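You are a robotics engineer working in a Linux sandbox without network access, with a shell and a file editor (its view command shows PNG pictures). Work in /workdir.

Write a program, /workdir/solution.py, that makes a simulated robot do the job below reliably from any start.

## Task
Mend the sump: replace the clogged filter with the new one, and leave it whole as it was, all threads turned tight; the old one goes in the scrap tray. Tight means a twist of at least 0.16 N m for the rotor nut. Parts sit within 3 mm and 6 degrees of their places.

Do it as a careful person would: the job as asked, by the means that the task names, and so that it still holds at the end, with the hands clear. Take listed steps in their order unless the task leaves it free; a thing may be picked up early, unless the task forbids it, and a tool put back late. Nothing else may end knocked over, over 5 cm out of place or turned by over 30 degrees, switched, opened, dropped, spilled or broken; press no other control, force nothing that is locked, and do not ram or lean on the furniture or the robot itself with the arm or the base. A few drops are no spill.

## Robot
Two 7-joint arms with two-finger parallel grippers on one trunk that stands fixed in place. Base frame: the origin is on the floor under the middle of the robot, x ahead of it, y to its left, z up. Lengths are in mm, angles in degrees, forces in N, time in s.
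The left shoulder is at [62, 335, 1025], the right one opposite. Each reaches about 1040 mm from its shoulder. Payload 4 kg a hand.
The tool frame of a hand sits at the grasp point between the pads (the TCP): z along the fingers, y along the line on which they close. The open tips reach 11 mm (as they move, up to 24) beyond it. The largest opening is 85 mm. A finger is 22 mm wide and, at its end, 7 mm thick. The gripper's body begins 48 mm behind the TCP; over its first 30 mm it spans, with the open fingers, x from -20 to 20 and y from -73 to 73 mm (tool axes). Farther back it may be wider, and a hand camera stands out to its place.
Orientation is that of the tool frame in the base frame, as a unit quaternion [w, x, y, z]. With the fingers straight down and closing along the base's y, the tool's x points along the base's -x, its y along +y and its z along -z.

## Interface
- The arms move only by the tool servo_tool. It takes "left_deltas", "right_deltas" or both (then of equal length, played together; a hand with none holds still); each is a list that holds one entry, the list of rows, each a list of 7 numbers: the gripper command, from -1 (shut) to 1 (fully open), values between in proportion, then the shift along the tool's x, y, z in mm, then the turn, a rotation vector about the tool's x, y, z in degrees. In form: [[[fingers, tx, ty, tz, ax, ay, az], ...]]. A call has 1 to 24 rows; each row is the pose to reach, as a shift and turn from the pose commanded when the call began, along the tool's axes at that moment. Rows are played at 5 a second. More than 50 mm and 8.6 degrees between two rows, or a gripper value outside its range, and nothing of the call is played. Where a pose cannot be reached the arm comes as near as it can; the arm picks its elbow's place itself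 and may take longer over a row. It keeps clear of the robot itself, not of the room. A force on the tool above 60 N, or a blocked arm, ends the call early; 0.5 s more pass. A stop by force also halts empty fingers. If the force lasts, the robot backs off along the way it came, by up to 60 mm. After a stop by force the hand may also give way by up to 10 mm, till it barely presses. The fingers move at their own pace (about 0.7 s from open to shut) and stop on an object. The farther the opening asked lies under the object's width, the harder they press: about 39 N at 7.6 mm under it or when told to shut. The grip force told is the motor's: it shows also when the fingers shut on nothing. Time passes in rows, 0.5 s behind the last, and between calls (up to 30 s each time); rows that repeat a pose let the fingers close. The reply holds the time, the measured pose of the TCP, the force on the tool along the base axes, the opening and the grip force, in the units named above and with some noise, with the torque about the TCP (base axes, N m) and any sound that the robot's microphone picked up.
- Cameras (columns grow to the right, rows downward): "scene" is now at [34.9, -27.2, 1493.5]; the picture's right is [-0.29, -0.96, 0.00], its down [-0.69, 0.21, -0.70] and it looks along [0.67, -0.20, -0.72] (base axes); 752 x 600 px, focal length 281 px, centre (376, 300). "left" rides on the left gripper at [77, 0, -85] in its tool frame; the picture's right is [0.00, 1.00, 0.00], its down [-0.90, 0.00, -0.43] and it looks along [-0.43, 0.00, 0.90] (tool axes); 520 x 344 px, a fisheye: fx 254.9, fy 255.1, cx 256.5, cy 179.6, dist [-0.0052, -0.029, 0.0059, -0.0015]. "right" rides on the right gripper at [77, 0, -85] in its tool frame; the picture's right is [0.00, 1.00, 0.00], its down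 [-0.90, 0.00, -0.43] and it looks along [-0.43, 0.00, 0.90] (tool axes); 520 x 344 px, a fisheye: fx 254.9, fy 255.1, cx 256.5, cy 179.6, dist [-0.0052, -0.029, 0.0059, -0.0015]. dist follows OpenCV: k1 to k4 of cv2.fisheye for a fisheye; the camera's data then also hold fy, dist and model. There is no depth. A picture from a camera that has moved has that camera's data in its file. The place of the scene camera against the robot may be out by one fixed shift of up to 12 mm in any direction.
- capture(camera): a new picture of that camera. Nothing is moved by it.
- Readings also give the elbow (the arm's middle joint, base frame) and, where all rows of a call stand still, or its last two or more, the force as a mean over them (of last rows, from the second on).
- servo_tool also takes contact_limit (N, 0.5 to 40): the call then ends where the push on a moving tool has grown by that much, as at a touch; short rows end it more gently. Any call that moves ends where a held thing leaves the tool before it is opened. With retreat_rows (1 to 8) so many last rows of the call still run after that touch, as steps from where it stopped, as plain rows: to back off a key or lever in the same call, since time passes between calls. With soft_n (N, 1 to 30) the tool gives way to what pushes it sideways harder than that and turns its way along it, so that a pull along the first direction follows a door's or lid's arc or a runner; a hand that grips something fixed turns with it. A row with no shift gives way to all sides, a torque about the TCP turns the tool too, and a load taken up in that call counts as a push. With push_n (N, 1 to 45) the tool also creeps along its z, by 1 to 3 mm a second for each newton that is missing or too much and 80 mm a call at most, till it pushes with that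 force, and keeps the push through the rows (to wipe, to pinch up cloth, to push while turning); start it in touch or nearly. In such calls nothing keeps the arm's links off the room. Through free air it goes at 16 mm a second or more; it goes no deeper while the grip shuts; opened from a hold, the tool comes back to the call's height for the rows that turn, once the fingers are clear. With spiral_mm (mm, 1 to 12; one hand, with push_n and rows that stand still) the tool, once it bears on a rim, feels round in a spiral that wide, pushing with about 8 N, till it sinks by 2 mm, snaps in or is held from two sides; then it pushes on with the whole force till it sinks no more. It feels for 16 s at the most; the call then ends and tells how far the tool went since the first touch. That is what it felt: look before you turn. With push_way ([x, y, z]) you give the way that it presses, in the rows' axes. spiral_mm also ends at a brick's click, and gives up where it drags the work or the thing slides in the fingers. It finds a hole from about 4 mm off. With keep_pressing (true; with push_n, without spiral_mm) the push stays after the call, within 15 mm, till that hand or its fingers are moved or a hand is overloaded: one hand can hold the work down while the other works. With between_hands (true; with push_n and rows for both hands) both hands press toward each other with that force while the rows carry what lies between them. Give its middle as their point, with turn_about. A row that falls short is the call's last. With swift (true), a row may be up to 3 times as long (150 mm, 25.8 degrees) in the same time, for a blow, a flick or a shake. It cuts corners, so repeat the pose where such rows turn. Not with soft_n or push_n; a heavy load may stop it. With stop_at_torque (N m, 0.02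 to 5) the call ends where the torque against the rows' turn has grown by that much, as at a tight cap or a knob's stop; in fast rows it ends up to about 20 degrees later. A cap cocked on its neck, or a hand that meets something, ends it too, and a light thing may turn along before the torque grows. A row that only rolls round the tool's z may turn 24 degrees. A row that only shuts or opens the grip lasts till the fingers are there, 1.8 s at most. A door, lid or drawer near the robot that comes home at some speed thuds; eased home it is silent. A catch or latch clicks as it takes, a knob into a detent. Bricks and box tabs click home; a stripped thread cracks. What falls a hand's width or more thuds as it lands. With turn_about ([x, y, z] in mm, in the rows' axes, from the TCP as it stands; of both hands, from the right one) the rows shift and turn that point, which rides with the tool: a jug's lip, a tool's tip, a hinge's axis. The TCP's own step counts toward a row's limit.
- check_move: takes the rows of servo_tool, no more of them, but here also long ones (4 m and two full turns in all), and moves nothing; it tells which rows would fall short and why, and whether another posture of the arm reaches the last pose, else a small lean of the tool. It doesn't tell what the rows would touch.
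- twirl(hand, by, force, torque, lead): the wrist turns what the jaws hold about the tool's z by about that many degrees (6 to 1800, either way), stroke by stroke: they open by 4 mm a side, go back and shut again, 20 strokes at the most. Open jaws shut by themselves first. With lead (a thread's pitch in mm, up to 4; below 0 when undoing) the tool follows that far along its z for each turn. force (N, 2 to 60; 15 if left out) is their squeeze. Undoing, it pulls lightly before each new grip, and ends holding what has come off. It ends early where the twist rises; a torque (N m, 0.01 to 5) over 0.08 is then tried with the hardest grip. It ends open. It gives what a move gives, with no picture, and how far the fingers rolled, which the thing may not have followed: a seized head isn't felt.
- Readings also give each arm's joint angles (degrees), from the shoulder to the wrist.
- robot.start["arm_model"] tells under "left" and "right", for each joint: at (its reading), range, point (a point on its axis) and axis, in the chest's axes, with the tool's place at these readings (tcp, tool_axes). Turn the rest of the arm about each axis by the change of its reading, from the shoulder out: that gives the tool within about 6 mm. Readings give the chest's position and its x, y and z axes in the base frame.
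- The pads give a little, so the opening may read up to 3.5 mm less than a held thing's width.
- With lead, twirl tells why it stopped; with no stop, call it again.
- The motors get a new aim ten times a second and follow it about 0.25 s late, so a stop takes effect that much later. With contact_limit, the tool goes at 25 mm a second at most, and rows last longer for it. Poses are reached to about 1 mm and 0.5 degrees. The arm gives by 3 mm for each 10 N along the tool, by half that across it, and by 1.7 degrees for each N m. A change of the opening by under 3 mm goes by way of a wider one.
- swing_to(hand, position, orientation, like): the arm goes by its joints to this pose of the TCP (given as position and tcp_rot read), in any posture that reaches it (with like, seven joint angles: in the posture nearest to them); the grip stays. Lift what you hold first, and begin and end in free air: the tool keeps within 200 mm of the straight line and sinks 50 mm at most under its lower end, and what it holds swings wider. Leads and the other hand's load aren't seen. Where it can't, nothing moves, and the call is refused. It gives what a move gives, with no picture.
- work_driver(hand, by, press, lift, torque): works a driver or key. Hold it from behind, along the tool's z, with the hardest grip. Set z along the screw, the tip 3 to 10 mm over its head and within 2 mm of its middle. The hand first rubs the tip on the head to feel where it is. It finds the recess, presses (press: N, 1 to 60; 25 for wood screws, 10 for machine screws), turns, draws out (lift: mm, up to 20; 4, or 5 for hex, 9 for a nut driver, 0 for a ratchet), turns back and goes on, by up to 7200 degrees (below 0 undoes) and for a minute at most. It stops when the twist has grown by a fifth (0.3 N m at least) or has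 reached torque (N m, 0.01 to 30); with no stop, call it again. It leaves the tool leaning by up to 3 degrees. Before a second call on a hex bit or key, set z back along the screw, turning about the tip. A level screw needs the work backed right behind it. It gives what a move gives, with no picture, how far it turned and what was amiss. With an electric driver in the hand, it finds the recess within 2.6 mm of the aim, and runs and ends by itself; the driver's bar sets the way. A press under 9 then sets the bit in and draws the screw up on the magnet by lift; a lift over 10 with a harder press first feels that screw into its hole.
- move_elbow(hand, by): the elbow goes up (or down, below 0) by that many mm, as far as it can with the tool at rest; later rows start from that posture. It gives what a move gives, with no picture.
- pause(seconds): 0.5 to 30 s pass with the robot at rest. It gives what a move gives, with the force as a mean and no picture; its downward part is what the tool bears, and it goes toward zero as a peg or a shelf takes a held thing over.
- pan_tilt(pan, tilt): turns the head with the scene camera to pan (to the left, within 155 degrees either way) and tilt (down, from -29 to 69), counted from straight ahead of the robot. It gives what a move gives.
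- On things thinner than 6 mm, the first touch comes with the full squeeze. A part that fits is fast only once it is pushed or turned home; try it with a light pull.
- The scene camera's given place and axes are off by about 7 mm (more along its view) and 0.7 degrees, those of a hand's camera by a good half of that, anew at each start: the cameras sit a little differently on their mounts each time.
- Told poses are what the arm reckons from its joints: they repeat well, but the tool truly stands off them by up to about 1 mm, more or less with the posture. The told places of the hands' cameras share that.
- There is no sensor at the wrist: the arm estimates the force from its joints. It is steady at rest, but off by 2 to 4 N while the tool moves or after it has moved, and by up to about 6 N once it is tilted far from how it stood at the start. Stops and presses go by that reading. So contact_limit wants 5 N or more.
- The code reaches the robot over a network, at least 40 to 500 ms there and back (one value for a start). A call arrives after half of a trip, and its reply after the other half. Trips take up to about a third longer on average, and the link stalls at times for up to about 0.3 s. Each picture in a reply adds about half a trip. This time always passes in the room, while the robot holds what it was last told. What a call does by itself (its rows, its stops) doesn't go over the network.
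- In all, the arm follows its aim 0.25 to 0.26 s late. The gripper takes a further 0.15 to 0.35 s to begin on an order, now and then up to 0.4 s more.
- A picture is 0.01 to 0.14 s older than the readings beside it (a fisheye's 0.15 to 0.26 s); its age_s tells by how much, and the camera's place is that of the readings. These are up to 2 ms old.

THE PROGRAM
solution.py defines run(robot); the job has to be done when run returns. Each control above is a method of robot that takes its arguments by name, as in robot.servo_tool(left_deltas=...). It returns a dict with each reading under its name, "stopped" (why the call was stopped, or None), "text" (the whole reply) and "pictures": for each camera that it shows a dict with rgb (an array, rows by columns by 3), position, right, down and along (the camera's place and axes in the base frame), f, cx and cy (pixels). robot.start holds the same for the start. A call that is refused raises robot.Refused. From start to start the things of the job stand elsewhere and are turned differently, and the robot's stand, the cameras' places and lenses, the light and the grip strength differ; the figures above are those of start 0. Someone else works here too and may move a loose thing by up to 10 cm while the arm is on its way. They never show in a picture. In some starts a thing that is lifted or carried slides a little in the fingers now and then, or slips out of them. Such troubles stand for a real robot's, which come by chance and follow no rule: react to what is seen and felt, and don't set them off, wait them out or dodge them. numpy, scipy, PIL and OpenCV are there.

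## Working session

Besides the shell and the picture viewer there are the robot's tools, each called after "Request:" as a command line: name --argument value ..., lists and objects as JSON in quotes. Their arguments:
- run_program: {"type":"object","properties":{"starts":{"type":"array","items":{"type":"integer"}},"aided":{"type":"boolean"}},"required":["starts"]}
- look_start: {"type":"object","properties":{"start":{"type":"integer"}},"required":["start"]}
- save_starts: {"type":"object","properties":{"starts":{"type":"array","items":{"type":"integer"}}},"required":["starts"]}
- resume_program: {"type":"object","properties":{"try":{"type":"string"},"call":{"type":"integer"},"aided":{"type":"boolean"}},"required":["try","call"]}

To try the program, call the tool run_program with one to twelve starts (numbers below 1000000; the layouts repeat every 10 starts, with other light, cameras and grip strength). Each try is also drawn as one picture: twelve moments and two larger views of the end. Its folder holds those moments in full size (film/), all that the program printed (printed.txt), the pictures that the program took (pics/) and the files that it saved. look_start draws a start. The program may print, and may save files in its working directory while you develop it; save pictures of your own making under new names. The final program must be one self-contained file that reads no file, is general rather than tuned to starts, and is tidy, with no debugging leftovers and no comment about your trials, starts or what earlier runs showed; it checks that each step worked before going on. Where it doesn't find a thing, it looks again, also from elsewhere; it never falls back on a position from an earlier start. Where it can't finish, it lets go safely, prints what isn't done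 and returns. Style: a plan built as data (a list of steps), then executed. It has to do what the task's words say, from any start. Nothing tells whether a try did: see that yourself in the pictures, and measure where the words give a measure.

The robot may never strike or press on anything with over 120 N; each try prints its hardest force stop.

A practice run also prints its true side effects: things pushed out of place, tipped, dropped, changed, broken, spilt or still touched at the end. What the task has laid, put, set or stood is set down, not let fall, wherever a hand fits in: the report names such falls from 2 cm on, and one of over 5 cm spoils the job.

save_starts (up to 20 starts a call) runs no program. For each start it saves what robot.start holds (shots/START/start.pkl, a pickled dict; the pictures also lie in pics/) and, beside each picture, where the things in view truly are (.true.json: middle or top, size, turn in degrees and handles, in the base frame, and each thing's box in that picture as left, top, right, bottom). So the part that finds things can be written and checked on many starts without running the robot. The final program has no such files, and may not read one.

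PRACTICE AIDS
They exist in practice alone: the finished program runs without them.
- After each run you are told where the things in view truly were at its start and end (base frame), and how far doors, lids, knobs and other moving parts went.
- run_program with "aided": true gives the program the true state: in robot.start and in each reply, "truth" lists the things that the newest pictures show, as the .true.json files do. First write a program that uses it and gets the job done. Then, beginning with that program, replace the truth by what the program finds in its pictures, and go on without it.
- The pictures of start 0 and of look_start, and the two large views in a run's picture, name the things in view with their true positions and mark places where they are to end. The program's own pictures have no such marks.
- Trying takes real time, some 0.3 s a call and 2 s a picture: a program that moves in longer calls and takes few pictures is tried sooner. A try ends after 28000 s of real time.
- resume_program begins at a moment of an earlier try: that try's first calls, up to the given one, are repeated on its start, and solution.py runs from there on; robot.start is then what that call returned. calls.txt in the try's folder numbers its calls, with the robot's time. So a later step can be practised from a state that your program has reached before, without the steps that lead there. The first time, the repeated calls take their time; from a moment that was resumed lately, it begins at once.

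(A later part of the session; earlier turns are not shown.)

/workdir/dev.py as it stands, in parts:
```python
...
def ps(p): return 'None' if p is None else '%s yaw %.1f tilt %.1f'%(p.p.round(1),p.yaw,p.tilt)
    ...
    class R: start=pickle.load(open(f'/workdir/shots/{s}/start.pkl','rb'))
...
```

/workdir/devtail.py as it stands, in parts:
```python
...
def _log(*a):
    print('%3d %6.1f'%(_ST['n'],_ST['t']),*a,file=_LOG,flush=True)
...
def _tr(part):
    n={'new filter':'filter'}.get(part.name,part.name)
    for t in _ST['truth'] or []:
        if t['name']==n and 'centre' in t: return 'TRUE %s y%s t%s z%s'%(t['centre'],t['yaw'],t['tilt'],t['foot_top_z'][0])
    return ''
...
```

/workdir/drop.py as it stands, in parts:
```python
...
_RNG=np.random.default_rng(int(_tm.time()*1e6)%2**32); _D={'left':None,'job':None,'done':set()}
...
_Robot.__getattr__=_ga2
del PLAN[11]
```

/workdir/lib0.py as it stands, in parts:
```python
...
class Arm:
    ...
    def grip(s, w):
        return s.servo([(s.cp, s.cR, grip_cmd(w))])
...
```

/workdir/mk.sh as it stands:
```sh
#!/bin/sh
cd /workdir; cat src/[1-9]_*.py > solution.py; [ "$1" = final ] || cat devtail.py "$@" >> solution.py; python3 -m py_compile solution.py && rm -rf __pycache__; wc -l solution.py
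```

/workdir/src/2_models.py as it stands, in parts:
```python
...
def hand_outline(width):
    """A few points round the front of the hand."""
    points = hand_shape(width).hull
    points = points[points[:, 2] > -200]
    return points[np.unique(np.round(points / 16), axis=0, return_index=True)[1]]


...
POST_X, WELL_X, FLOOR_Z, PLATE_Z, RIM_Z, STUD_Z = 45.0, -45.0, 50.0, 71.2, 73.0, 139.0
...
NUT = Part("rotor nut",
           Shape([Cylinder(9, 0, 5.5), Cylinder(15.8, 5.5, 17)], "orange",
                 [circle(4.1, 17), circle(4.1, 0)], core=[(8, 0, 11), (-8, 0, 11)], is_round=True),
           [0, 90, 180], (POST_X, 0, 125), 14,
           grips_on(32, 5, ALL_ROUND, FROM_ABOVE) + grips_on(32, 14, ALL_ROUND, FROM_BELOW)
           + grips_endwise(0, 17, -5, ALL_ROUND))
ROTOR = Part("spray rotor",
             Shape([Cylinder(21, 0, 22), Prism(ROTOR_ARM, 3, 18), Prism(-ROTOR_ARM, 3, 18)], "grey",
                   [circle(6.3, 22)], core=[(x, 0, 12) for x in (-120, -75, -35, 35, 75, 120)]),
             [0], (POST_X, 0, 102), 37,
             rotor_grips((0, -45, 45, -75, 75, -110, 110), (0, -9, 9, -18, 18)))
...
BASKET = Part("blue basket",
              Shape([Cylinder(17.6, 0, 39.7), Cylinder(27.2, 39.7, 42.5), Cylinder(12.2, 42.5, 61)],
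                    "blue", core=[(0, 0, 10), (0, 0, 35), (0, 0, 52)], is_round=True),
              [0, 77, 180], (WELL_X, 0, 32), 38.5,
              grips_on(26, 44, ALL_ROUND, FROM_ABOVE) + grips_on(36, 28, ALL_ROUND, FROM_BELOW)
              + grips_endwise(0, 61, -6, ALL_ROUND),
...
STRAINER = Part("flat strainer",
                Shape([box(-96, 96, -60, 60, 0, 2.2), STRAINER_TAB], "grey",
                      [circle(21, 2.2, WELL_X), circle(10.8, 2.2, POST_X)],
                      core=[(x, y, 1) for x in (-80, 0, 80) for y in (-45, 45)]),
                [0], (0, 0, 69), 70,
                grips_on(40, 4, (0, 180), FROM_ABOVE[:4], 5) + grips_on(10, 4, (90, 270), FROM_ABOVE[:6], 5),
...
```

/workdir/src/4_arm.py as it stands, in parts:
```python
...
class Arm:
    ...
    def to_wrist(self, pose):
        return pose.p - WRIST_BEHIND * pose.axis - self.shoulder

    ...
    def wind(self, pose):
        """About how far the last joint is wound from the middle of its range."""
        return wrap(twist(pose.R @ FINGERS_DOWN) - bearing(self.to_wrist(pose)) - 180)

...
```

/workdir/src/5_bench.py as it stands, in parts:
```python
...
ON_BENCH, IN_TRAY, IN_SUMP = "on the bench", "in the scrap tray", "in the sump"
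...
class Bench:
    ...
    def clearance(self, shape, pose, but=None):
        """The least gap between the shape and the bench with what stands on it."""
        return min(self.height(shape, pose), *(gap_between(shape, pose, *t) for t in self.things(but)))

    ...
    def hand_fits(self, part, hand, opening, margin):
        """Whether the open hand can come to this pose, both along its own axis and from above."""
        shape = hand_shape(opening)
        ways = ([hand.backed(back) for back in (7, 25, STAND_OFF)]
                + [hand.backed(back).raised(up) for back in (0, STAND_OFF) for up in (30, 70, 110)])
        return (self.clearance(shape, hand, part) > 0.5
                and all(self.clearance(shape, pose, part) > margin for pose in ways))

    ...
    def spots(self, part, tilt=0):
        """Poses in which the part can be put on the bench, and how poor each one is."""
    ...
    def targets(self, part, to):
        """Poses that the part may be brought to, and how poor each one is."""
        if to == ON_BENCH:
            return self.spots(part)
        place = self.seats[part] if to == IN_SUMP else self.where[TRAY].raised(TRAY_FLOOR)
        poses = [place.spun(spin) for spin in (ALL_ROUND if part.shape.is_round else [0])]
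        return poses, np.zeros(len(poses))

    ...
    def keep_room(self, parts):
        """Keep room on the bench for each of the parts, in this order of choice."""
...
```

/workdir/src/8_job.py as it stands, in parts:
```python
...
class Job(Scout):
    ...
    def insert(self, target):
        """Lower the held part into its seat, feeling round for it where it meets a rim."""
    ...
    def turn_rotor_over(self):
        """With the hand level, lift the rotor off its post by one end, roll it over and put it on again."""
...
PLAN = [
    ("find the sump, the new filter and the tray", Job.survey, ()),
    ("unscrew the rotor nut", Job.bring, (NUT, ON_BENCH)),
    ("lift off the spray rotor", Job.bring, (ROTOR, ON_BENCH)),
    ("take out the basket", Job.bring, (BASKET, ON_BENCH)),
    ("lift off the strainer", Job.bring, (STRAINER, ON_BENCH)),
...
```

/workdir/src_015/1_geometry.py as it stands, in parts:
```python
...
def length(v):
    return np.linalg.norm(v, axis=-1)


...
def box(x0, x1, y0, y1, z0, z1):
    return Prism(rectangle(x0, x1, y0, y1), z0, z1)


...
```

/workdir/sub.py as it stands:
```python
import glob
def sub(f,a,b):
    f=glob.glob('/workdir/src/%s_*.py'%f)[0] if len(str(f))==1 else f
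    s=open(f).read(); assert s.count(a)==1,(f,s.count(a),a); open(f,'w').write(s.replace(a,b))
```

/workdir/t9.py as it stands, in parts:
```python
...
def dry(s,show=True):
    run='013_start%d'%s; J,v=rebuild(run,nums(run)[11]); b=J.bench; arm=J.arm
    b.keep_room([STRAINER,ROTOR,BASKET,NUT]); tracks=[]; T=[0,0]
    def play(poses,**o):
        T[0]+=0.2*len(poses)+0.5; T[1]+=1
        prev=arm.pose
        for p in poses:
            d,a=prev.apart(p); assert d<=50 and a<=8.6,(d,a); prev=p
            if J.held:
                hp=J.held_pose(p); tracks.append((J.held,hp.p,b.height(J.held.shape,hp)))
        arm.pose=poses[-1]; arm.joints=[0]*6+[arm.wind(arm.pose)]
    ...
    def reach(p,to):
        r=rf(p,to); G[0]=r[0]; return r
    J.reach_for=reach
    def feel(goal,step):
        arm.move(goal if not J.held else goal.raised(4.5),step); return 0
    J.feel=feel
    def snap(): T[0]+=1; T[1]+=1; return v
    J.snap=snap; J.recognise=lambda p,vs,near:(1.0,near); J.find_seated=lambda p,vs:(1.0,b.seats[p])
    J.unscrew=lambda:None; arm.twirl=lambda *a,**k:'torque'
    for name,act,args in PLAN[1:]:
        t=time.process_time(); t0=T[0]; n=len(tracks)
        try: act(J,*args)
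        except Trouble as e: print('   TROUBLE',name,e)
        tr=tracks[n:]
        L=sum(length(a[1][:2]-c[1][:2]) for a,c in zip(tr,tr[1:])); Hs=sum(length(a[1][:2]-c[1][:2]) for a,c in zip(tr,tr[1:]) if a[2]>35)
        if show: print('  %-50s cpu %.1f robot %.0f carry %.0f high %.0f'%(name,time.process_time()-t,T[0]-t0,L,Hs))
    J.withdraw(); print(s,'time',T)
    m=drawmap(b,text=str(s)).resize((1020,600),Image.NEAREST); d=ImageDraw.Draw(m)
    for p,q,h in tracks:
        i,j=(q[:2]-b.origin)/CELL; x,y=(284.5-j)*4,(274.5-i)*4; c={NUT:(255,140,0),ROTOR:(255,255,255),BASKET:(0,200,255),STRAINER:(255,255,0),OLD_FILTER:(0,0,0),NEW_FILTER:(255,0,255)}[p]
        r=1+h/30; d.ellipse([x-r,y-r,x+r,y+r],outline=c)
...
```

View /workdir/v/a.png

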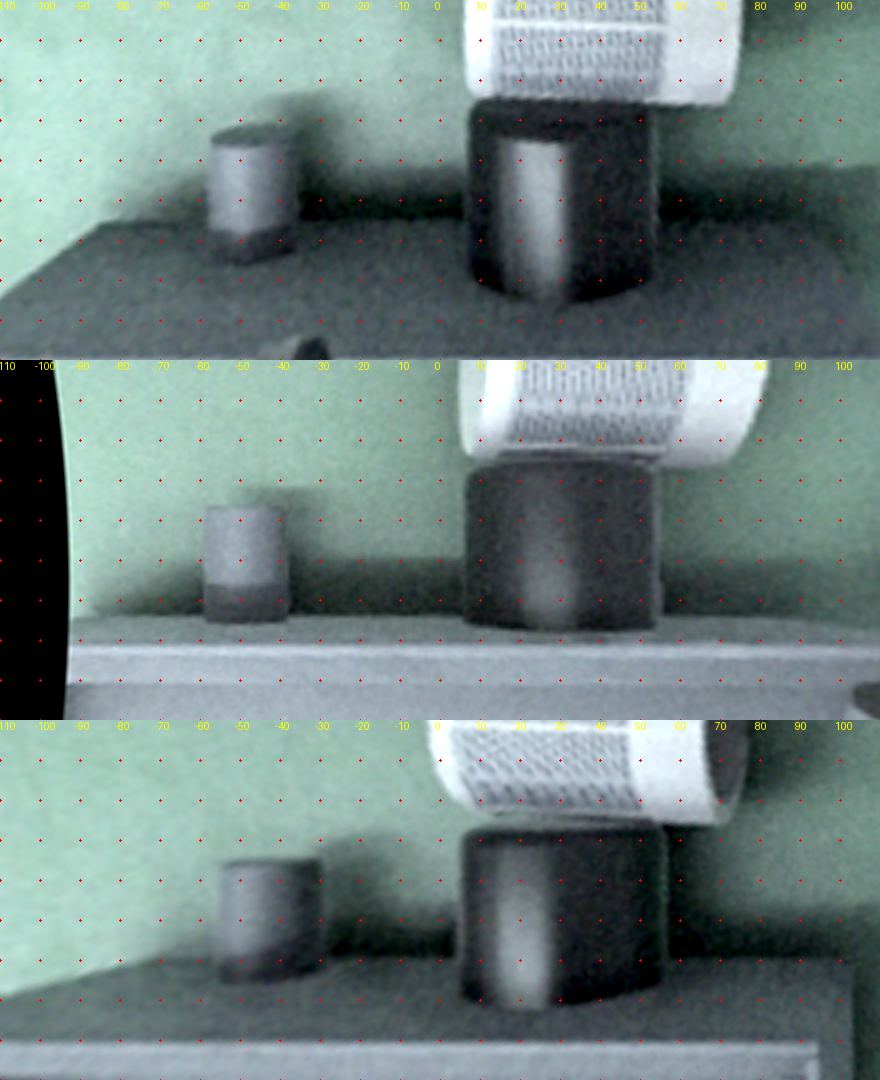

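```bash
cd /workdir && cat > e8.py <<'EOF'
from sub import sub
sub(2,'''    [box(-100, 100, -64, 64, 0, FLOOR_Z), box(-60, 45, 64, 106, 0, FLOOR_Z), box(-122, 122, -10, 10, 0, 8),
''','''    [box(-100, 100, -64, 64, 0, FLOOR_Z), box(-122, 122, -10, 10, 0, 8),
     box(7, 54, 64, 105, 0, FLOOR_Z), box(-60, -39, 64, 94, 0, 36),
''')
sub(5,'''            if abs((many[0] @ grip.pose).R[2, 1]) > 0.1:
                continue
''','''            if abs((many[0] @ grip.pose).R[2, 1]) > 0.1 or grip.pose(hand_outline(opening))[:, 2].min() < 1:
                continue
''')
sub(5,"return (self.clearance(shape, hand, part) > 0.5\n","return (self.clearance(shape, hand, part) > min(margin, 0.5)\n")
sub(5,"def plan(self, part, pose, grips, targets):","def plan(self, part, pose, grips, targets, fits=EASY_FITS):")
sub(5,"for play, margin in ((16, 6), (9, 2)):","for play, margin in fits:")
sub(5,"DEAD_END = 400.0 ","EASY_FITS, TIGHT_FITS = [(16, 6), (9, 2)], [(6, -2)]        # play of the open fingers, margin round them\nDEAD_END = 400.0 ")
sub(5,'''        plan = self.plan(part, pose, firm, self.targets(part, to))
        if plan:
            return to, plan
        for tilt in [] if on_stud else part.rests[:2]:
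            plan = self.plan(part, pose, part.grips, self.spots(part, tilt))
            if plan:
                return ON_BENCH, plan
        return None
''','''        ways = [(to, firm, 0)] + [(ON_BENCH, part.grips, tilt) for tilt in part.rests[:2] if not on_stud]
        for fits, (goal, grips, tilt) in itertools.product((EASY_FITS, TIGHT_FITS), ways):
            plan = self.plan(part, pose, grips, self.targets(part, goal, tilt), fits)
            if plan:
                return goal, plan
        return None
''')
sub(5,'''    def targets(self, part, to):
        """Poses that the part may be brought to, and how poor each one is."""
        if to == ON_BENCH:
            return self.spots(part)
''','''    def targets(self, part, to, tilt=0):
        """Poses that the part may be brought to, and how poor each one is."""
        if to == ON_BENCH:
            return self.spots(part, tilt)
''')
sub(5,'''                    for target in best:
                        if self.hand_fits(part, target @ grip.pose, opening, margin):''','''                    for target in best:
                        if self.hand_fits(part, target @ grip.pose, opening, max(margin, 2)):''')
EOF
python3 e8.py; (python3 t18.py 3 16 > v/o1.txt 2>&1 & python3 t18.py 2 16 > v/o2.txt 2>&1; wait); cat v/o1.txt v/o2.txt
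```

```text
   014_start0 new filter [ 833.9 -171.4  765.2] yaw -73.0 tilt 90.0 ['blocked by None']
new filter {2: 18, 3: 8, 1: 5, 'blocked by None': 1} 51s
   014_start3 blue basket [712.3  54.7 757. ] yaw -31.0 tilt 77.0 ['blocked by None']
blue basket {1: 16, 'blocked by None': 1, 2: 15} 37s
   014_start11 rotor nut [ 793.  -160.3  755.6] yaw 147.0 tilt 90.0 ['blocked by None']
   014_start11 rotor nut [ 750.6 -252.8  756.8] yaw 0.0 tilt 180.0 ['blocked by None']
rotor nut {2: 11, 3: 14, 'blocked by None': 2, 1: 2, 'blocked by spray rotor': 3} 82s
spray rotor {1: 24, 2: 8} 14s
   014_start11 flat strainer [763.2 159.4 739.8] yaw -10.0 tilt 0.0 ['blocked by None']
flat strainer {1: 26, 2: 5, 'blocked by None': 1} 8s
   014_start3 new filter [822.5   2.  765.4] yaw -115.0 tilt 90.0 ['blocked by None']
new filter {1: 5, 3: 12, 2: 14, 'blocked by None': 1} 55s
   014_start12 blue basket [793.4 -41.3 756.6] yaw -80.0 tilt 77.0 ['blocked by None']
blue basket {1: 19, 2: 12, 'blocked by None': 1} 27s
   014_start0 rotor nut [ 776.6 -191.2  756.2] yaw 0.0 tilt 180.0 ['blocked by None']
rotor nut {3: 17, 'blocked by spray rotor': 4, 2: 8, 1: 2, 'blocked by None': 1} 86s
spray rotor {2: 5, 1: 27} 11s
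   014_start3 flat strainer [ 835.4 -333.7  739.4] yaw 126.0 tilt 0.0 [16, 16, 16, 16, 16, 'loop']
flat strainer {1: 31, 'loop': 1} 8s
```

```bash
cd /workdir && python3 - <<'EOF'
from sub import sub
sub('t9.py',"b.keep_room([STRAINER,ROTOR,BASKET,NUT])","b.keep_room([STRAINER,ROTOR,BASKET])")
sub('t9.py',"    J.unscrew=lambda:None;","""    import dev; seq=iter([0,0,0]*(s%2)+[1]*9); dev.nozzle_contrast=lambda p,v:next(seq)
    def swing_(goal): arm.pose=goal; arm.joints=[0]*6+[arm.wind(arm.pose)]; print('   swing',ps(goal),'wind %.0f'%arm.wind(goal),'reach %.0f'%length(arm.to_wrist(goal)))
    arm.swing=swing_; gr=J.grasp
    def grasp(p,g): G[0]=g; return gr(p,g)
    J.grasp=grasp
    J.unscrew=lambda:None;""")
sub('t9.py',"except Trouble as e:","except (Trouble,Failure) as e:")
sub('t9.py',"    def snap(): T","    def snap(*a): T")
EOF
python3 t9.py 0 1 2>&1 | tail -50
```

```text
  unscrew the rotor nut                              cpu 0.7 robot 36 carry 439 high 253
  lift off the spray rotor                           cpu 0.8 robot 35 carry 216 high 216
  take out the basket                                cpu 0.7 robot 29 carry 205 high 151
  lift off the strainer                              cpu 0.6 robot 32 carry 196 high 196
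  put the clogged filter in the scrap tray           cpu 1.0 robot 41 carry 448 high 289
  put the new filter in                              cpu 0.5 robot 30 carry 153 high 115
  put the strainer back                              cpu 0.2 robot 34 carry 196 high 194
  put the basket back                                cpu 0.7 robot 28 carry 199 high 117
  put the spray rotor back                           cpu 0.3 robot 38 carry 216 high 216
  set the rotor nut on its stud                      cpu 1.1 robot 41 carry 452 high 246
  turn the rotor nut tight                           cpu 0.1 robot 9 carry 0 high 0
  see that the rotor stands as it did                cpu 0.0 robot 2 carry 0 high 0
  see that the clogged filter is still in the tray   cpu 0.0 robot 5 carry 0 high 0
0 time [364.70000000000005, 183]
  unscrew the rotor nut                              cpu 0.7 robot 29 carry 261 high 126
  lift off the spray rotor                           cpu 0.7 robot 32 carry 142 high 142
  take out the basket                                cpu 1.0 robot 44 carry 611 high 341
  lift off the strainer                              cpu 0.6 robot 35 carry 227 high 199
  put the clogged filter in the scrap tray           cpu 0.5 robot 35 carry 401 high 396
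  put the new filter in                              cpu 0.4 robot 29 carry 165 high 138
  put the strainer back                              cpu 0.2 robot 34 carry 227 high 198
  put the basket back                                cpu 0.9 robot 45 carry 621 high 320
spray rotor: it is upside down
   swing [ 574.5 -376.1 1003.9] yaw 151.9 tilt 90.0 wind -167 reach 486
   swing [ 574.5 -376.1 1003.9] yaw -5.4 tilt 180.0 wind 0 reach 588
  put the spray rotor back                           cpu 0.6 robot 135 carry 164 high 161
  set the rotor nut on its stud                      cpu 0.4 robot 31 carry 299 high 152
  turn the rotor nut tight                           cpu 0.1 robot 9 carry 0 high 0
  see that the rotor stands as it did                cpu 0.0 robot 2 carry 0 high 0
  see that the clogged filter is still in the tray   cpu 0.0 robot 5 carry 0 high 0
1 time [470.70000000000005, 228]
```

```bash
cd /workdir && python3 - <<'EOF'
from sub import sub
sub('drop.py',"_P=0.55","_P=0.4")
sub('drop.py',"del PLAN[11]",'''del PLAN[11]
def _flip(j):
    _log('FORCED FLIP')
    try: j.turn_rotor_over()
    except Trouble as t: _log('flip failed',t)
    j.snap(); _log('FLIPPED',_tr(ROTOR))
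if _RNG.random()<0.45: PLAN.insert(2,('flip',_flip,())); _P=0.15
''')
EOF
./mk.sh drop.py
```

```text
2047 solution.py
```

Request:
run_program --starts '[0,1,2,3,4,5,6,7,8,9,10,13]' --aided true

```text
start 0: the program ran to its end; ended at 1061 s after 359 calls; force stops 0; side effects: none; picture: runs/016_start0/film.png
truly, at the start (base frame, mm): filter middle [727.0, -19.0, 771.0], turned 126.0 degrees; flat strainer middle [668.0, -205.0, 819.0], turned -90.0 degrees; blue basket middle [668.0, -160.0, 802.0], turned -90.0 degrees; spray rotor middle [668.0, -250.0, 853.0], turned -90.0 degrees; rotor nut middle [668.0, -250.0, 874.0], turned -90.0 degrees; scrap tray top [709.0, -558.0, 744.0], turned -113.0 degrees
truly, at the end (base frame, mm): filter middle [668.0, -159.0, 777.0], turned 146.0 degrees; flat strainer middle [669.0, -204.0, 819.0], turned -90.0 degrees; blue basket middle [668.0, -159.0, 802.0], turned -90.0 degrees; spray rotor middle [532.0, -83.0, 761.0], turned -90.0 degrees; rotor nut middle [623.0, -505.0, 748.0], turned -129.0 degrees; clogged filter middle [709.0, -585.0, 775.0], turned -169.0 degrees; scrap tray top [710.0, -587.0, 744.0], turned -104.0 degrees
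flat strainer: it slipped out of the fingers
spray rotor: it slipped out of the fingers
spray rotor: it slipped out of the fingers
spray rotor: the spray rotor is not to be seen
Stopped: the spray rotor could not be put in the sump. Not done: put the spray rotor back; set the rotor nut on its stud; see that the rotor stands as it did; see that the clogged filter is still in the tray.

start 1: the program ran to its end; ended at 817 s after 277 calls; force stops 0; side effects: none; picture: runs/016_start1/film.png
truly, at the start (base frame, mm): filter middle [833.0, -106.0, 771.0], turned 54.0 degrees; flat strainer middle [668.0, -155.0, 819.0], turned -90.0 degrees; blue basket middle [668.0, -110.0, 802.0], turned -90.0 degrees; spray rotor middle [668.0, -200.0, 853.0], turned -90.0 degrees; rotor nut middle [668.0, -200.0, 874.0], turned -90.0 degrees; scrap tray top [681.0, -486.0, 744.0], turned -67.0 degrees; scrap tray middle [681.0, -486.0, 757.0], turned -67.0 degrees
truly, at the end (base frame, mm): filter middle [668.0, -110.0, 777.0], turned 98.0 degrees; flat strainer middle [668.0, -154.0, 819.0], turned -90.0 degrees; blue basket middle [669.0, -110.0, 802.0], turned -99.0 degrees; spray rotor middle [669.0, -200.0, 853.0], turned -90.0 degrees; rotor nut middle [668.0, -200.0, 881.0], turned -99.0 degrees; clogged filter middle [681.0, -486.0, 775.0], turned -136.0 degrees; scrap tray top [682.0, -486.0, 744.0], turned -67.0 degrees
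blue basket: it slipped out of the fingers
clogged filter: it slipped out of the fingers
The filter is replaced and the sump is whole again.

start 2: the program ran to its end; ended at 977 s after 361 calls; force stops 0; side effects: none; picture: runs/016_start2/film.png
truly, at the start (base frame, mm): filter middle [682.0, 130.0, 771.0], turned 28.0 degrees; flat strainer middle [668.0, -155.0, 819.0], turned -90.0 degrees; blue basket middle [668.0, -110.0, 802.0], turned -90.0 degrees; spray rotor middle [668.0, -200.0, 853.0], turned -90.0 degrees; rotor nut middle [668.0, -200.0, 874.0], turned -90.0 degrees; scrap tray top [857.0, -569.0, 744.0], turned -89.0 degrees
truly, at the end (base frame, mm): filter middle [668.0, -109.0, 777.0], turned 36.0 degrees; flat strainer middle [669.0, -155.0, 819.0], turned -90.0 degrees; blue basket middle [669.0, -109.0, 802.0], turned -99.0 degrees; spray rotor middle [669.0, -200.0, 853.0], turned -90.0 degrees; rotor nut middle [668.0, -200.0, 881.0], turned -96.0 degrees; clogged filter middle [860.0, -571.0, 775.0], turned -154.0 degrees; scrap tray top [858.0, -570.0, 744.0], turned -89.0 degrees
spray rotor: it is upside down
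The filter is replaced and the sump is whole again.

start 3: the program ran to its end; ended at 581 s after 159 calls; force stops 0; side effects: none; picture: runs/016_start3/film.png
truly, at the start (base frame, mm): filter middle [804.0, -56.0, 771.0], turned -150.0 degrees; flat strainer middle [668.0, -105.0, 819.0], turned -90.0 degrees; blue basket middle [668.0, -60.0, 802.0], turned -90.0 degrees; spray rotor middle [668.0, -150.0, 853.0], turned -90.0 degrees; rotor nut middle [668.0, -150.0, 874.0], turned -90.0 degrees; scrap tray top [664.0, -609.0, 744.0], turned -114.0 degrees
truly, at the end (base frame, mm): filter middle [804.0, -56.0, 771.0], turned -150.0 degrees; flat strainer middle [669.0, -105.0, 819.0], turned -90.0 degrees; blue basket middle [609.0, 75.0, 770.0], turned -85.0 degrees; spray rotor middle [685.0, -288.0, 751.0], turned -152.0 degrees; rotor nut middle [714.0, -511.0, 748.0], turned 35.0 degrees; clogged filter middle [668.0, -60.0, 777.0], turned -90.0 degrees; scrap tray top [664.0, -609.0, 744.0], turned -114.0 degrees
rotor nut: it slipped out of the fingers
spray rotor: it slipped out of the fingers
flat strainer: there is no free way
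flat strainer: there is no free way
flat strainer: there is no free way
flat strainer: there is no free way
flat strainer: there is no free way
flat strainer: there is no free way
flat strainer: there is no free way
flat strainer: there is no free way
flat strainer: there is no free way
Stopped: the flat strainer could not be put on the bench. Not done: lift off the strainer; put the clogged filter in the scrap tray; put the new filter in; put the strainer back; put the basket back; put the spray rotor back; set the rotor nut on its stud; see that the rotor stands as it did; see that the clogged filter is still in the tray.

start 4: the program ran to its end; ended at 1360 s after 502 calls; force stops 0; side effects: none; picture: runs/016_start4/film.png
truly, at the start (base frame, mm): filter middle [589.0, -6.0, 771.0], turned 44.0 degrees; flat strainer middle [668.0, -205.0, 819.0], turned -90.0 degrees; blue basket middle [668.0, -160.0, 802.0], turned -90.0 degrees; spray rotor middle [668.0, -250.0, 853.0], turned -90.0 degrees; rotor nut middle [668.0, -250.0, 874.0], turned -90.0 degrees; scrap tray top [830.0, -566.0, 744.0], turned -103.0 degrees
truly, at the end (base frame, mm): filter middle [668.0, -160.0, 777.0], turned 58.0 degrees; flat strainer middle [668.0, -205.0, 819.0], turned -90.0 degrees; blue basket middle [669.0, -159.0, 802.0], turned -87.0 degrees; spray rotor middle [668.0, -250.0, 853.0], turned -90.0 degrees; rotor nut middle [685.0, -280.0, 820.0], turned -81.0 degrees; clogged filter middle [833.0, -567.0, 775.0], turned -163.0 degrees; scrap tray top [831.0, -566.0, 744.0], turned -103.0 degrees
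spray rotor: it slipped out of the fingers
flat strainer: it slipped out of the fingers
spray rotor: it is upside down
rotor nut: it slipped out of the fingers
rotor nut: the rotor nut is not to be seen
rotor nut: the rotor nut is not to be seen
Stopped: the rotor nut could not be put in the sump. Not done: set the rotor nut on its stud; see that the rotor stands as it did; see that the clogged filter is still in the tray.

start 5: the program ran to its end; ended at 968 s after 352 calls; force stops 0; side effects: none; picture: runs/016_start5/film.png
truly, at the start (base frame, mm): filter middle [725.0, 25.0, 771.0], turned 98.0 degrees; flat strainer middle [668.0, -255.0, 819.0], turned -90.0 degrees; blue basket middle [668.0, -210.0, 802.0], turned -90.0 degrees; spray rotor middle [668.0, -300.0, 853.0], turned -90.0 degrees; rotor nut middle [668.0, -300.0, 874.0], turned -90.0 degrees; scrap tray top [702.0, -744.0, 744.0], turned -106.0 degrees
truly, at the end (base frame, mm): filter middle [669.0, -210.0, 777.0], turned 117.0 degrees; flat strainer middle [669.0, -256.0, 819.0], turned -90.0 degrees; blue basket middle [669.0, -211.0, 802.0], turned -87.0 degrees; spray rotor middle [667.0, -300.0, 853.0], turned -90.0 degrees; rotor nut middle [668.0, -300.0, 881.0], turned -68.0 degrees; clogged filter middle [703.0, -746.0, 775.0], turned -178.0 degrees; scrap tray top [704.0, -746.0, 744.0], turned -106.0 degrees
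rotor nut: it slipped out of the fingers
spray rotor: it is upside down
The filter is replaced and the sump is whole again.

start 6: the program ran to its end; ended at 953 s after 289 calls; force stops 0; side effects: none; picture: runs/016_start6/film.png
truly, at the start (base frame, mm): filter middle [715.0, -42.0, 771.0], turned -14.0 degrees; flat strainer middle [668.0, -205.0, 819.0], turned -90.0 degrees; blue basket middle [668.0, -160.0, 802.0], turned -90.0 degrees; spray rotor middle [668.0, -250.0, 853.0], turned -90.0 degrees; rotor nut middle [668.0, -250.0, 874.0], turned -90.0 degrees; scrap tray top [774.0, -703.0, 744.0], turned -87.0 degrees
truly, at the end (base frame, mm): filter middle [668.0, -160.0, 777.0], turned 8.0 degrees; flat strainer middle [668.0, -204.0, 819.0], turned -90.0 degrees; blue basket middle [668.0, -160.0, 802.0], turned -87.0 degrees; spray rotor middle [668.0, -249.0, 853.0], turned -90.0 degrees; rotor nut middle [753.0, -279.0, 748.0], turned 54.0 degrees; clogged filter middle [775.0, -703.0, 775.0], turned -176.0 degrees; scrap tray top [775.0, -703.0, 744.0], turned -87.0 degrees
rotor nut: it slipped out of the fingers
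spray rotor: it slipped out of the fingers
rotor nut: it cannot be gripped where it lies
rotor nut: it cannot be gripped where it lies
rotor nut: it cannot be gripped where it lies
rotor nut: it cannot be gripped where it lies
rotor nut: it cannot be gripped where it lies
rotor nut: it cannot be gripped where it lies
rotor nut: it cannot be gripped where it lies
rotor nut: it cannot be gripped where it lies
rotor nut: it cannot be gripped where it lies
Stopped: the rotor nut could not be put in the sump. Not done: set the rotor nut on its stud; see that the rotor stands as it did; see that the clogged filter is still in the tray.

start 7: the program ran to its end; ended at 1096 s after 387 calls; force stops 0; side effects: none; picture: runs/016_start7/film.png
truly, at the start (base frame, mm): filter middle [627.0, 149.0, 771.0], turned -123.0 degrees; flat strainer middle [718.0, -155.0, 819.0], turned -90.0 degrees; blue basket middle [718.0, -110.0, 802.0], turned -90.0 degrees; spray rotor middle [718.0, -200.0, 853.0], turned -90.0 degrees; rotor nut middle [718.0, -200.0, 874.0], turned -90.0 degrees; scrap tray top [680.0, -504.0, 744.0], turned -125.0 degrees
truly, at the end (base frame, mm): filter middle [719.0, -111.0, 777.0], turned 34.0 degrees; flat strainer middle [719.0, -155.0, 819.0], turned -90.0 degrees; blue basket middle [719.0, -110.0, 802.0], turned -97.0 degrees; spray rotor middle [718.0, -200.0, 853.0], turned -90.0 degrees; rotor nut middle [718.0, -200.0, 881.0], turned -97.0 degrees; clogged filter middle [677.0, -518.0, 775.0], turned -159.0 degrees; scrap tray top [675.0, -516.0, 744.0], turned -125.0 degrees
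flat strainer: it slipped out of the fingers
new filter: it slipped out of the fingers
spray rotor: it slipped out of the fingers
spray rotor: it is upside down
The filter is replaced and the sump is whole again.

start 8: the program ran to its end; ended at 1089 s after 407 calls; force stops 0; side effects: none; picture: runs/016_start8/film.png
truly, at the start (base frame, mm): filter middle [645.0, 25.0, 771.0], turned -160.0 degrees; flat strainer middle [668.0, -205.0, 819.0], turned -90.0 degrees; blue basket middle [668.0, -160.0, 802.0], turned -90.0 degrees; spray rotor middle [668.0, -250.0, 853.0], turned -90.0 degrees; rotor nut middle [668.0, -250.0, 874.0], turned -90.0 degrees; scrap tray top [731.0, -549.0, 744.0], turned -70.0 degrees
truly, at the end (base frame, mm): filter middle [667.0, -159.0, 777.0], turned -143.0 degrees; flat strainer middle [669.0, -205.0, 819.0], turned -90.0 degrees; blue basket middle [669.0, -158.0, 802.0], turned -85.0 degrees; spray rotor middle [668.0, -250.0, 853.0], turned -90.0 degrees; rotor nut middle [668.0, -250.0, 881.0], turned -112.0 degrees; clogged filter middle [734.0, -545.0, 775.0], turned 125.0 degrees; scrap tray top [735.0, -547.0, 744.0], turned -68.0 degrees
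new filter: it slipped out of the fingers
spray rotor: it slipped out of the fingers
spray rotor: it is upside down
The filter is replaced and the sump is whole again.

start 9: the program ran to its end; ended at 985 s after 355 calls; force stops 0; side effects: none; picture: runs/016_start9/film.png
truly, at the start (base frame, mm): filter middle [606.0, -31.0, 771.0], turned 163.0 degrees; flat strainer middle [668.0, -205.0, 819.0], turned -90.0 degrees; blue basket middle [668.0, -160.0, 802.0], turned -90.0 degrees; spray rotor middle [668.0, -250.0, 853.0], turned -90.0 degrees; rotor nut middle [668.0, -250.0, 874.0], turned -90.0 degrees; scrap tray top [729.0, -598.0, 744.0], turned -76.0 degrees
truly, at the end (base frame, mm): filter middle [669.0, -160.0, 777.0], turned -179.0 degrees; flat strainer middle [669.0, -206.0, 819.0], turned -90.0 degrees; blue basket middle [668.0, -160.0, 802.0], turned -85.0 degrees; spray rotor middle [669.0, -250.0, 853.0], turned -90.0 degrees; rotor nut middle [668.0, -250.0, 881.0], turned -111.0 degrees; clogged filter middle [731.0, -599.0, 775.0], turned -151.0 degrees; scrap tray top [731.0, -599.0, 744.0], turned -76.0 degrees
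flat strainer: it slipped out of the fingers
spray rotor: it is upside down
The filter is replaced and the sump is whole again.

start 10: the program ran to its end; ended at 807 s after 290 calls; force stops 0; side effects: none; picture: runs/016_start10/film.png
truly, at the start (base frame, mm): filter middle [727.0, -19.0, 771.0], turned 126.0 degrees; flat strainer middle [668.0, -205.0, 819.0], turned -90.0 degrees; blue basket middle [668.0, -160.0, 802.0], turned -90.0 degrees; spray rotor middle [668.0, -250.0, 853.0], turned -90.0 degrees; rotor nut middle [668.0, -250.0, 874.0], turned -90.0 degrees; scrap tray top [710.0, -558.0, 744.0], turned -113.0 degrees
truly, at the end (base frame, mm): filter middle [727.0, -19.0, 771.0], turned 126.0 degrees; flat strainer middle [684.0, -400.0, 750.0], turned 180.0 degrees; blue basket middle [654.0, -39.0, 770.0], turned -76.0 degrees; spray rotor middle [527.0, -463.0, 751.0], turned 148.0 degrees; rotor nut middle [760.0, -292.0, 748.0], turned 177.0 degrees; clogged filter middle [847.0, -256.0, 766.0], turned 77.0 degrees; scrap tray top [710.0, -558.0, 744.0], turned -113.0 degrees
rotor nut: it slipped out of the fingers
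spray rotor: it slipped out of the fingers
flat strainer: it slipped out of the fingers
clogged filter: it slipped out of the fingers
clogged filter: the fingers did not close on it as they should
clogged filter: the fingers did not close on it as they should
clogged filter: the fingers did not close on it as they should
clogged filter: the fingers did not close on it as they should
clogged filter: the fingers did not close on it as they should
clogged filter: the fingers did not close on it as they should
clogged filter: the fingers did not close on it as they should
clogged filter: the fingers did not close on it as they should
Stopped: the clogged filter could not be put in the scrap tray. Not done: put the clogged filter in the scrap tray; put the new filter in; put the strainer back; put the basket back; put the spray rotor back; set the rotor nut on its stud; see that the rotor stands as it did; see that the clogged filter is still in the tray.

start 13: the program ran to its end; ended at 802 s after 288 calls; force stops 0; side effects: none; picture: runs/016_start13/film.png
truly, at the start (base frame, mm): filter middle [804.0, -56.0, 771.0], turned -150.0 degrees; flat strainer middle [668.0, -105.0, 819.0], turned -90.0 degrees; blue basket middle [668.0, -60.0, 802.0], turned -90.0 degrees; spray rotor middle [668.0, -150.0, 853.0], turned -90.0 degrees; rotor nut middle [668.0, -150.0, 874.0], turned -90.0 degrees; scrap tray top [664.0, -609.0, 744.0], turned -114.0 degrees
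truly, at the end (base frame, mm): filter middle [669.0, -60.0, 777.0], turned -124.0 degrees; flat strainer middle [669.0, -105.0, 819.0], turned -90.0 degrees; blue basket middle [669.0, -60.0, 802.0], turned -92.0 degrees; spray rotor middle [668.0, -149.0, 853.0], turned -90.0 degrees; rotor nut middle [668.0, -150.0, 881.0], turned -126.0 degrees; clogged filter middle [661.0, -608.0, 775.0], turned -154.0 degrees; scrap tray top [665.0, -610.0, 744.0], turned -114.0 degrees
clogged filter: it slipped out of the fingers
flat strainer: it slipped out of the fingers
The filter is replaced and the sump is whole again.
```

```bash
cd /workdir; grep -h -e NOZZ -e FLIP -e "flip f" runs/016_*/log.txt | cut -c1-110; echo; echo == 0; ./hl 016_start0 170 | grep -n -A28 "DROP spray" | tail -60
```

```text
 49  343.3 FORCED FLIP
 82  426.6 FLIPPED TRUE [667.0, -250.0, 853.0] y-122.0 t180 z842.0
246  749.3 NOZZLES 0.300 TRUE [669.0, -200.0, 853.0] y-90.0 t0 z842.0
260  750.1 NOZZLES 0.258 TRUE [668.0, -149.0, 853.0] y-90.0 t0 z842.0
 48  331.7 FORCED FLIP
 86  423.2 FLIPPED TRUE [668.0, -200.0, 853.0] y-118.0 t180 z842.0
266  770.2 NOZZLES 0.009 TRUE [669.0, -200.0, 853.0] y-90.0 t180 z842.0
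268  773.9 NOZZLES 0.010 TRUE [669.0, -200.0, 853.0] y-90.0 t180 z842.0
271  780.4 NOZZLES 0.008 TRUE [669.0, -200.0, 853.0] y-90.0 t180 z842.0
323  896.5 NOZZLES 0.260 TRUE [669.0, -200.0, 853.0] y-90.0 t0 z842.0
 67  374.2 FORCED FLIP
101  460.0 FLIPPED TRUE [668.0, -150.0, 853.0] y-113.0 t180 z842.0
237  722.9 NOZZLES 0.018 TRUE [669.0, -250.0, 853.0] y-90.0 t180 z842.0
239  726.6 NOZZLES 0.015 TRUE [669.0, -250.0, 853.0] y-90.0 t180 z842.0
242  733.3 NOZZLES 0.014 TRUE [669.0, -250.0, 853.0] y-90.0 t180 z842.0
295  853.2 NOZZLES 0.129 TRUE [669.0, -250.0, 853.0] y-90.0 t0 z842.0
 47  348.1 FORCED FLIP
 78  429.9 FLIPPED TRUE [668.0, -301.0, 853.0] y-128.0 t180 z842.0
256  759.0 NOZZLES 0.009 TRUE [668.0, -301.0, 853.0] y-90.0 t180 z842.0
258  762.6 NOZZLES 0.008 TRUE [668.0, -301.0, 853.0] y-90.0 t180 z842.0
261  769.2 NOZZLES 0.008 TRUE [668.0, -301.0, 853.0] y-90.0 t180 z842.0
317  890.1 NOZZLES 0.286 TRUE [667.0, -300.0, 853.0] y-90.0 t0 z842.0
229  705.4 NOZZLES 0.168 TRUE [668.0, -249.0, 853.0] y-90.0 t0 z842.0
 49  349.4 FORCED FLIP
 85  442.4 FLIPPED TRUE [718.0, -199.0, 853.0] y-118.0 t180 z842.0
293  874.3 NOZZLES 0.026 TRUE [719.0, -200.0, 853.0] y-90.0 t180 z842.0
295  878.1 NOZZLES 0.014 TRUE [719.0, -200.0, 853.0] y-90.0 t180 z842.0
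298  884.9 NOZZLES 0.014 TRUE [719.0, -200.0, 853.0] y-90.0 t180 z842.0
354 1014.8 NOZZLES 0.114 TRUE [718.0, -200.0, 853.0] y-90.0 t0 z842.0
 47  340.2 FORCED FLIP
 79  424.7 FLIPPED TRUE [668.0, -250.0, 853.0] y-122.0 t180 z842.0
320  896.0 NOZZLES 0.016 TRUE [668.0, -250.0, 853.0] y-90.0 t180 z842.0
322  899.8 NOZZLES 0.019 TRUE [668.0, -250.0, 853.0] y-90.0 t180 z842.0
325  906.7 NOZZLES 0.015 TRUE [668.0, -250.0, 853.0] y-90.0 t180 z842.0
378 1027.8 NOZZLES 0.264 TRUE [668.0, -250.0, 853.0] y-90.0 t0 z842.0
 48  337.7 FORCED FLIP
 83  427.0 FLIPPED TRUE [668.0, -249.0, 853.0] y-120.0 t180 z842.0
262  782.8 NOZZLES 0.015 TRUE [668.0, -250.0, 853.0] y-91.0 t180 z842.0
264  786.5 NOZZLES 0.014 TRUE [668.0, -250.0, 853.0] y-91.0 t180 z842.0
267  793.1 NOZZLES 0.017 TRUE [668.0, -250.0, 853.0] y-91.0 t180 z842.0
326  922.9 NOZZLES 0.152 TRUE [669.0, -250.0, 853.0] y-90.0 t0 z842.0

== 0
82:266  805.9 DROP spray rotor row 2 of 24 at [558.1 -80.8 809.5] y-90.1 t0.2
83-267  811.4 TROUBLE it slipped out of the fingers
84-270  817.5 SEE spray rotor 0.79 [556.8 -84.1 739.2] y-90.1 t0.0 TRUE [558.0, -84.0, 751.0] y-90.0 t180 z740.0 1.3s
85-272  822.5 SEE spray rotor 0.79 [556.9 -83.8 739.2] y-90.6 t0.0 TRUE [558.0, -84.0, 751.0] y-90.0 t180 z740.0 1.2s
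86-275  830.2 SEE spray rotor 0.81 [556.7 -83.5 739.2] y-90.1 t0.0 TRUE [558.0, -84.0, 751.0] y-90.0 t180 z740.0 1.5s
87-277  836.7 SEE spray rotor 0.94 [557.5 -83.7 739.1] y-90.2 t0.0 TRUE [558.0, -84.0, 751.0] y-90.0 t180 z740.0 0.0s
88-279  840.4 SEE spray rotor 1.01 [557.6 -83.5 739.2] y-90.3 t0.0 TRUE [558.0, -84.0, 751.0] y-90.0 t180 z740.0 0.0s
89-282  847.0 SEE spray rotor 0.92 [557.5 -83.6 739.2] y-90.1 t0.0 TRUE [558.0, -84.0, 751.0] y-90.0 t180 z740.0 0.0s
90-282  847.0 SEE spray rotor 0.96 [557.6 -83.6 739.2] y-90.2 t0.0 TRUE [558.0, -84.0, 751.0] y-90.0 t180 z740.0 0.1s
91-282  847.0 PLAN spray rotor in the sump lean 8 cost 0.0 w 42 open 58 wind 59 -> [ 668.  -249.3  841.2] y-89.6 t0.0 wind 78 0.1s
92-286  858.0 SEE spray rotor 1.07 [557.8 -83.6 739.4] y-90.2 t0.0 TRUE [558.0, -84.0, 751.0] y-90.0 t180 z740.0 0.0s
93-294  871.5 TROUBLE it slipped out of the fingers
94-297  877.5 SEE spray rotor 0.46 [529.2 -83.4 739.2] y-92.0 t0.0 TRUE [532.0, -83.0, 761.0] y-90.0 t90 z730.0 1.3s
95-299  882.5 SEE spray rotor 0.43 [ 479.8 -244.2  739.2] y-94.0 t0.0 TRUE [532.0, -83.0, 761.0] y-90.0 t90 z730.0 1.0s
96-302  890.1 SEE spray rotor 0.42 [529.7 -79.3 739.2] y-91.6 t0.0 TRUE [532.0, -83.0, 761.0] y-90.0 t90 z730.0 1.3s
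97-302  890.1 SEE spray rotor 0.48 [529.2 -83.4 739.2] y-91.9 t0.0 TRUE [532.0, -83.0, 761.0] y-90.0 t90 z730.0 5.1s
98-304  902.0 SEE spray rotor 0.54 [526.7 279.3 739.2] y-177.5 t0.0 TRUE [532.0, -83.0, 761.0] y-90.0 t90 z730.0 1.7s
99-306  907.4 SEE spray rotor 0.48 [ 891.7 -221.5  739.2] y-82.1 t0.0 TRUE [532.0, -83.0, 761.0] y-90.0 t90 z730.0 1.2s
100-309  915.2 SEE spray rotor 0.43 [513.9  46.3 739.2] y-82.2 t0.0 TRUE [532.0, -83.0, 761.0] y-90.0 t90 z730.0 1.3s
101-309  915.2 SEE spray rotor 0.55 [526.6 279.3 739.2] y-177.9 t0.0 TRUE [532.0, -83.0, 761.0] y-90.0 t90 z730.0 2.5s
102-311  927.2 SEE spray rotor 0.34 [481.7 112.5 739.2] y-92.7 t0.0 TRUE [532.0, -83.0, 761.0] y-90.0 t90 z730.0 0.6s
103-313  931.4 SEE spray rotor 0.28 [675.4 282.5 739.2] y-176.5 t0.0 TRUE [532.0, -83.0, 761.0] y-90.0 t90 z730.0 0.5s
104-316  938.5 SEE spray rotor 0.38 [526.9 280.1 739.2] y-178.6 t0.0 TRUE [532.0, -83.0, 761.0] y-90.0 t90 z730.0 0.8s
105-316  938.5 SEE spray rotor 0.30 [527.5 280.3 739.2] y-178.6 t0.0 TRUE [532.0, -83.0, 761.0] y-90.0 t90 z730.0 2.4s
106-324  962.6 SEE spray rotor 0.43 [529.5 -80.1 739.1] y-91.8 t0.0 TRUE [532.0, -83.0, 761.0] y-90.0 t90 z730.0 1.4s
107-326  967.7 SEE spray rotor 0.56 [ 479.3 -279.   739.2] y-93.8 t0.0 TRUE [532.0, -83.0, 761.0] y-90.0 t90 z730.0 1.0s
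108-329  975.2 SEE spray rotor 0.41 [541.8  48.7 739.2] y-98.1 t0.0 TRUE [532.0, -83.0, 761.0] y-90.0 t90 z730.0 1.4s
109-329  975.2 SEE spray rotor 0.40 [ 479.5 -277.4  739.1] y-94.0 t0.0 TRUE [532.0, -83.0, 761.0] y-90.0 t90 z730.0 4.5s
110-331  986.6 SEE spray rotor 0.45 [539.2  52.8 739.2] y-94.4 t0.0 TRUE [532.0, -83.0, 761.0] y-90.0 t90 z730.0 1.1s
```

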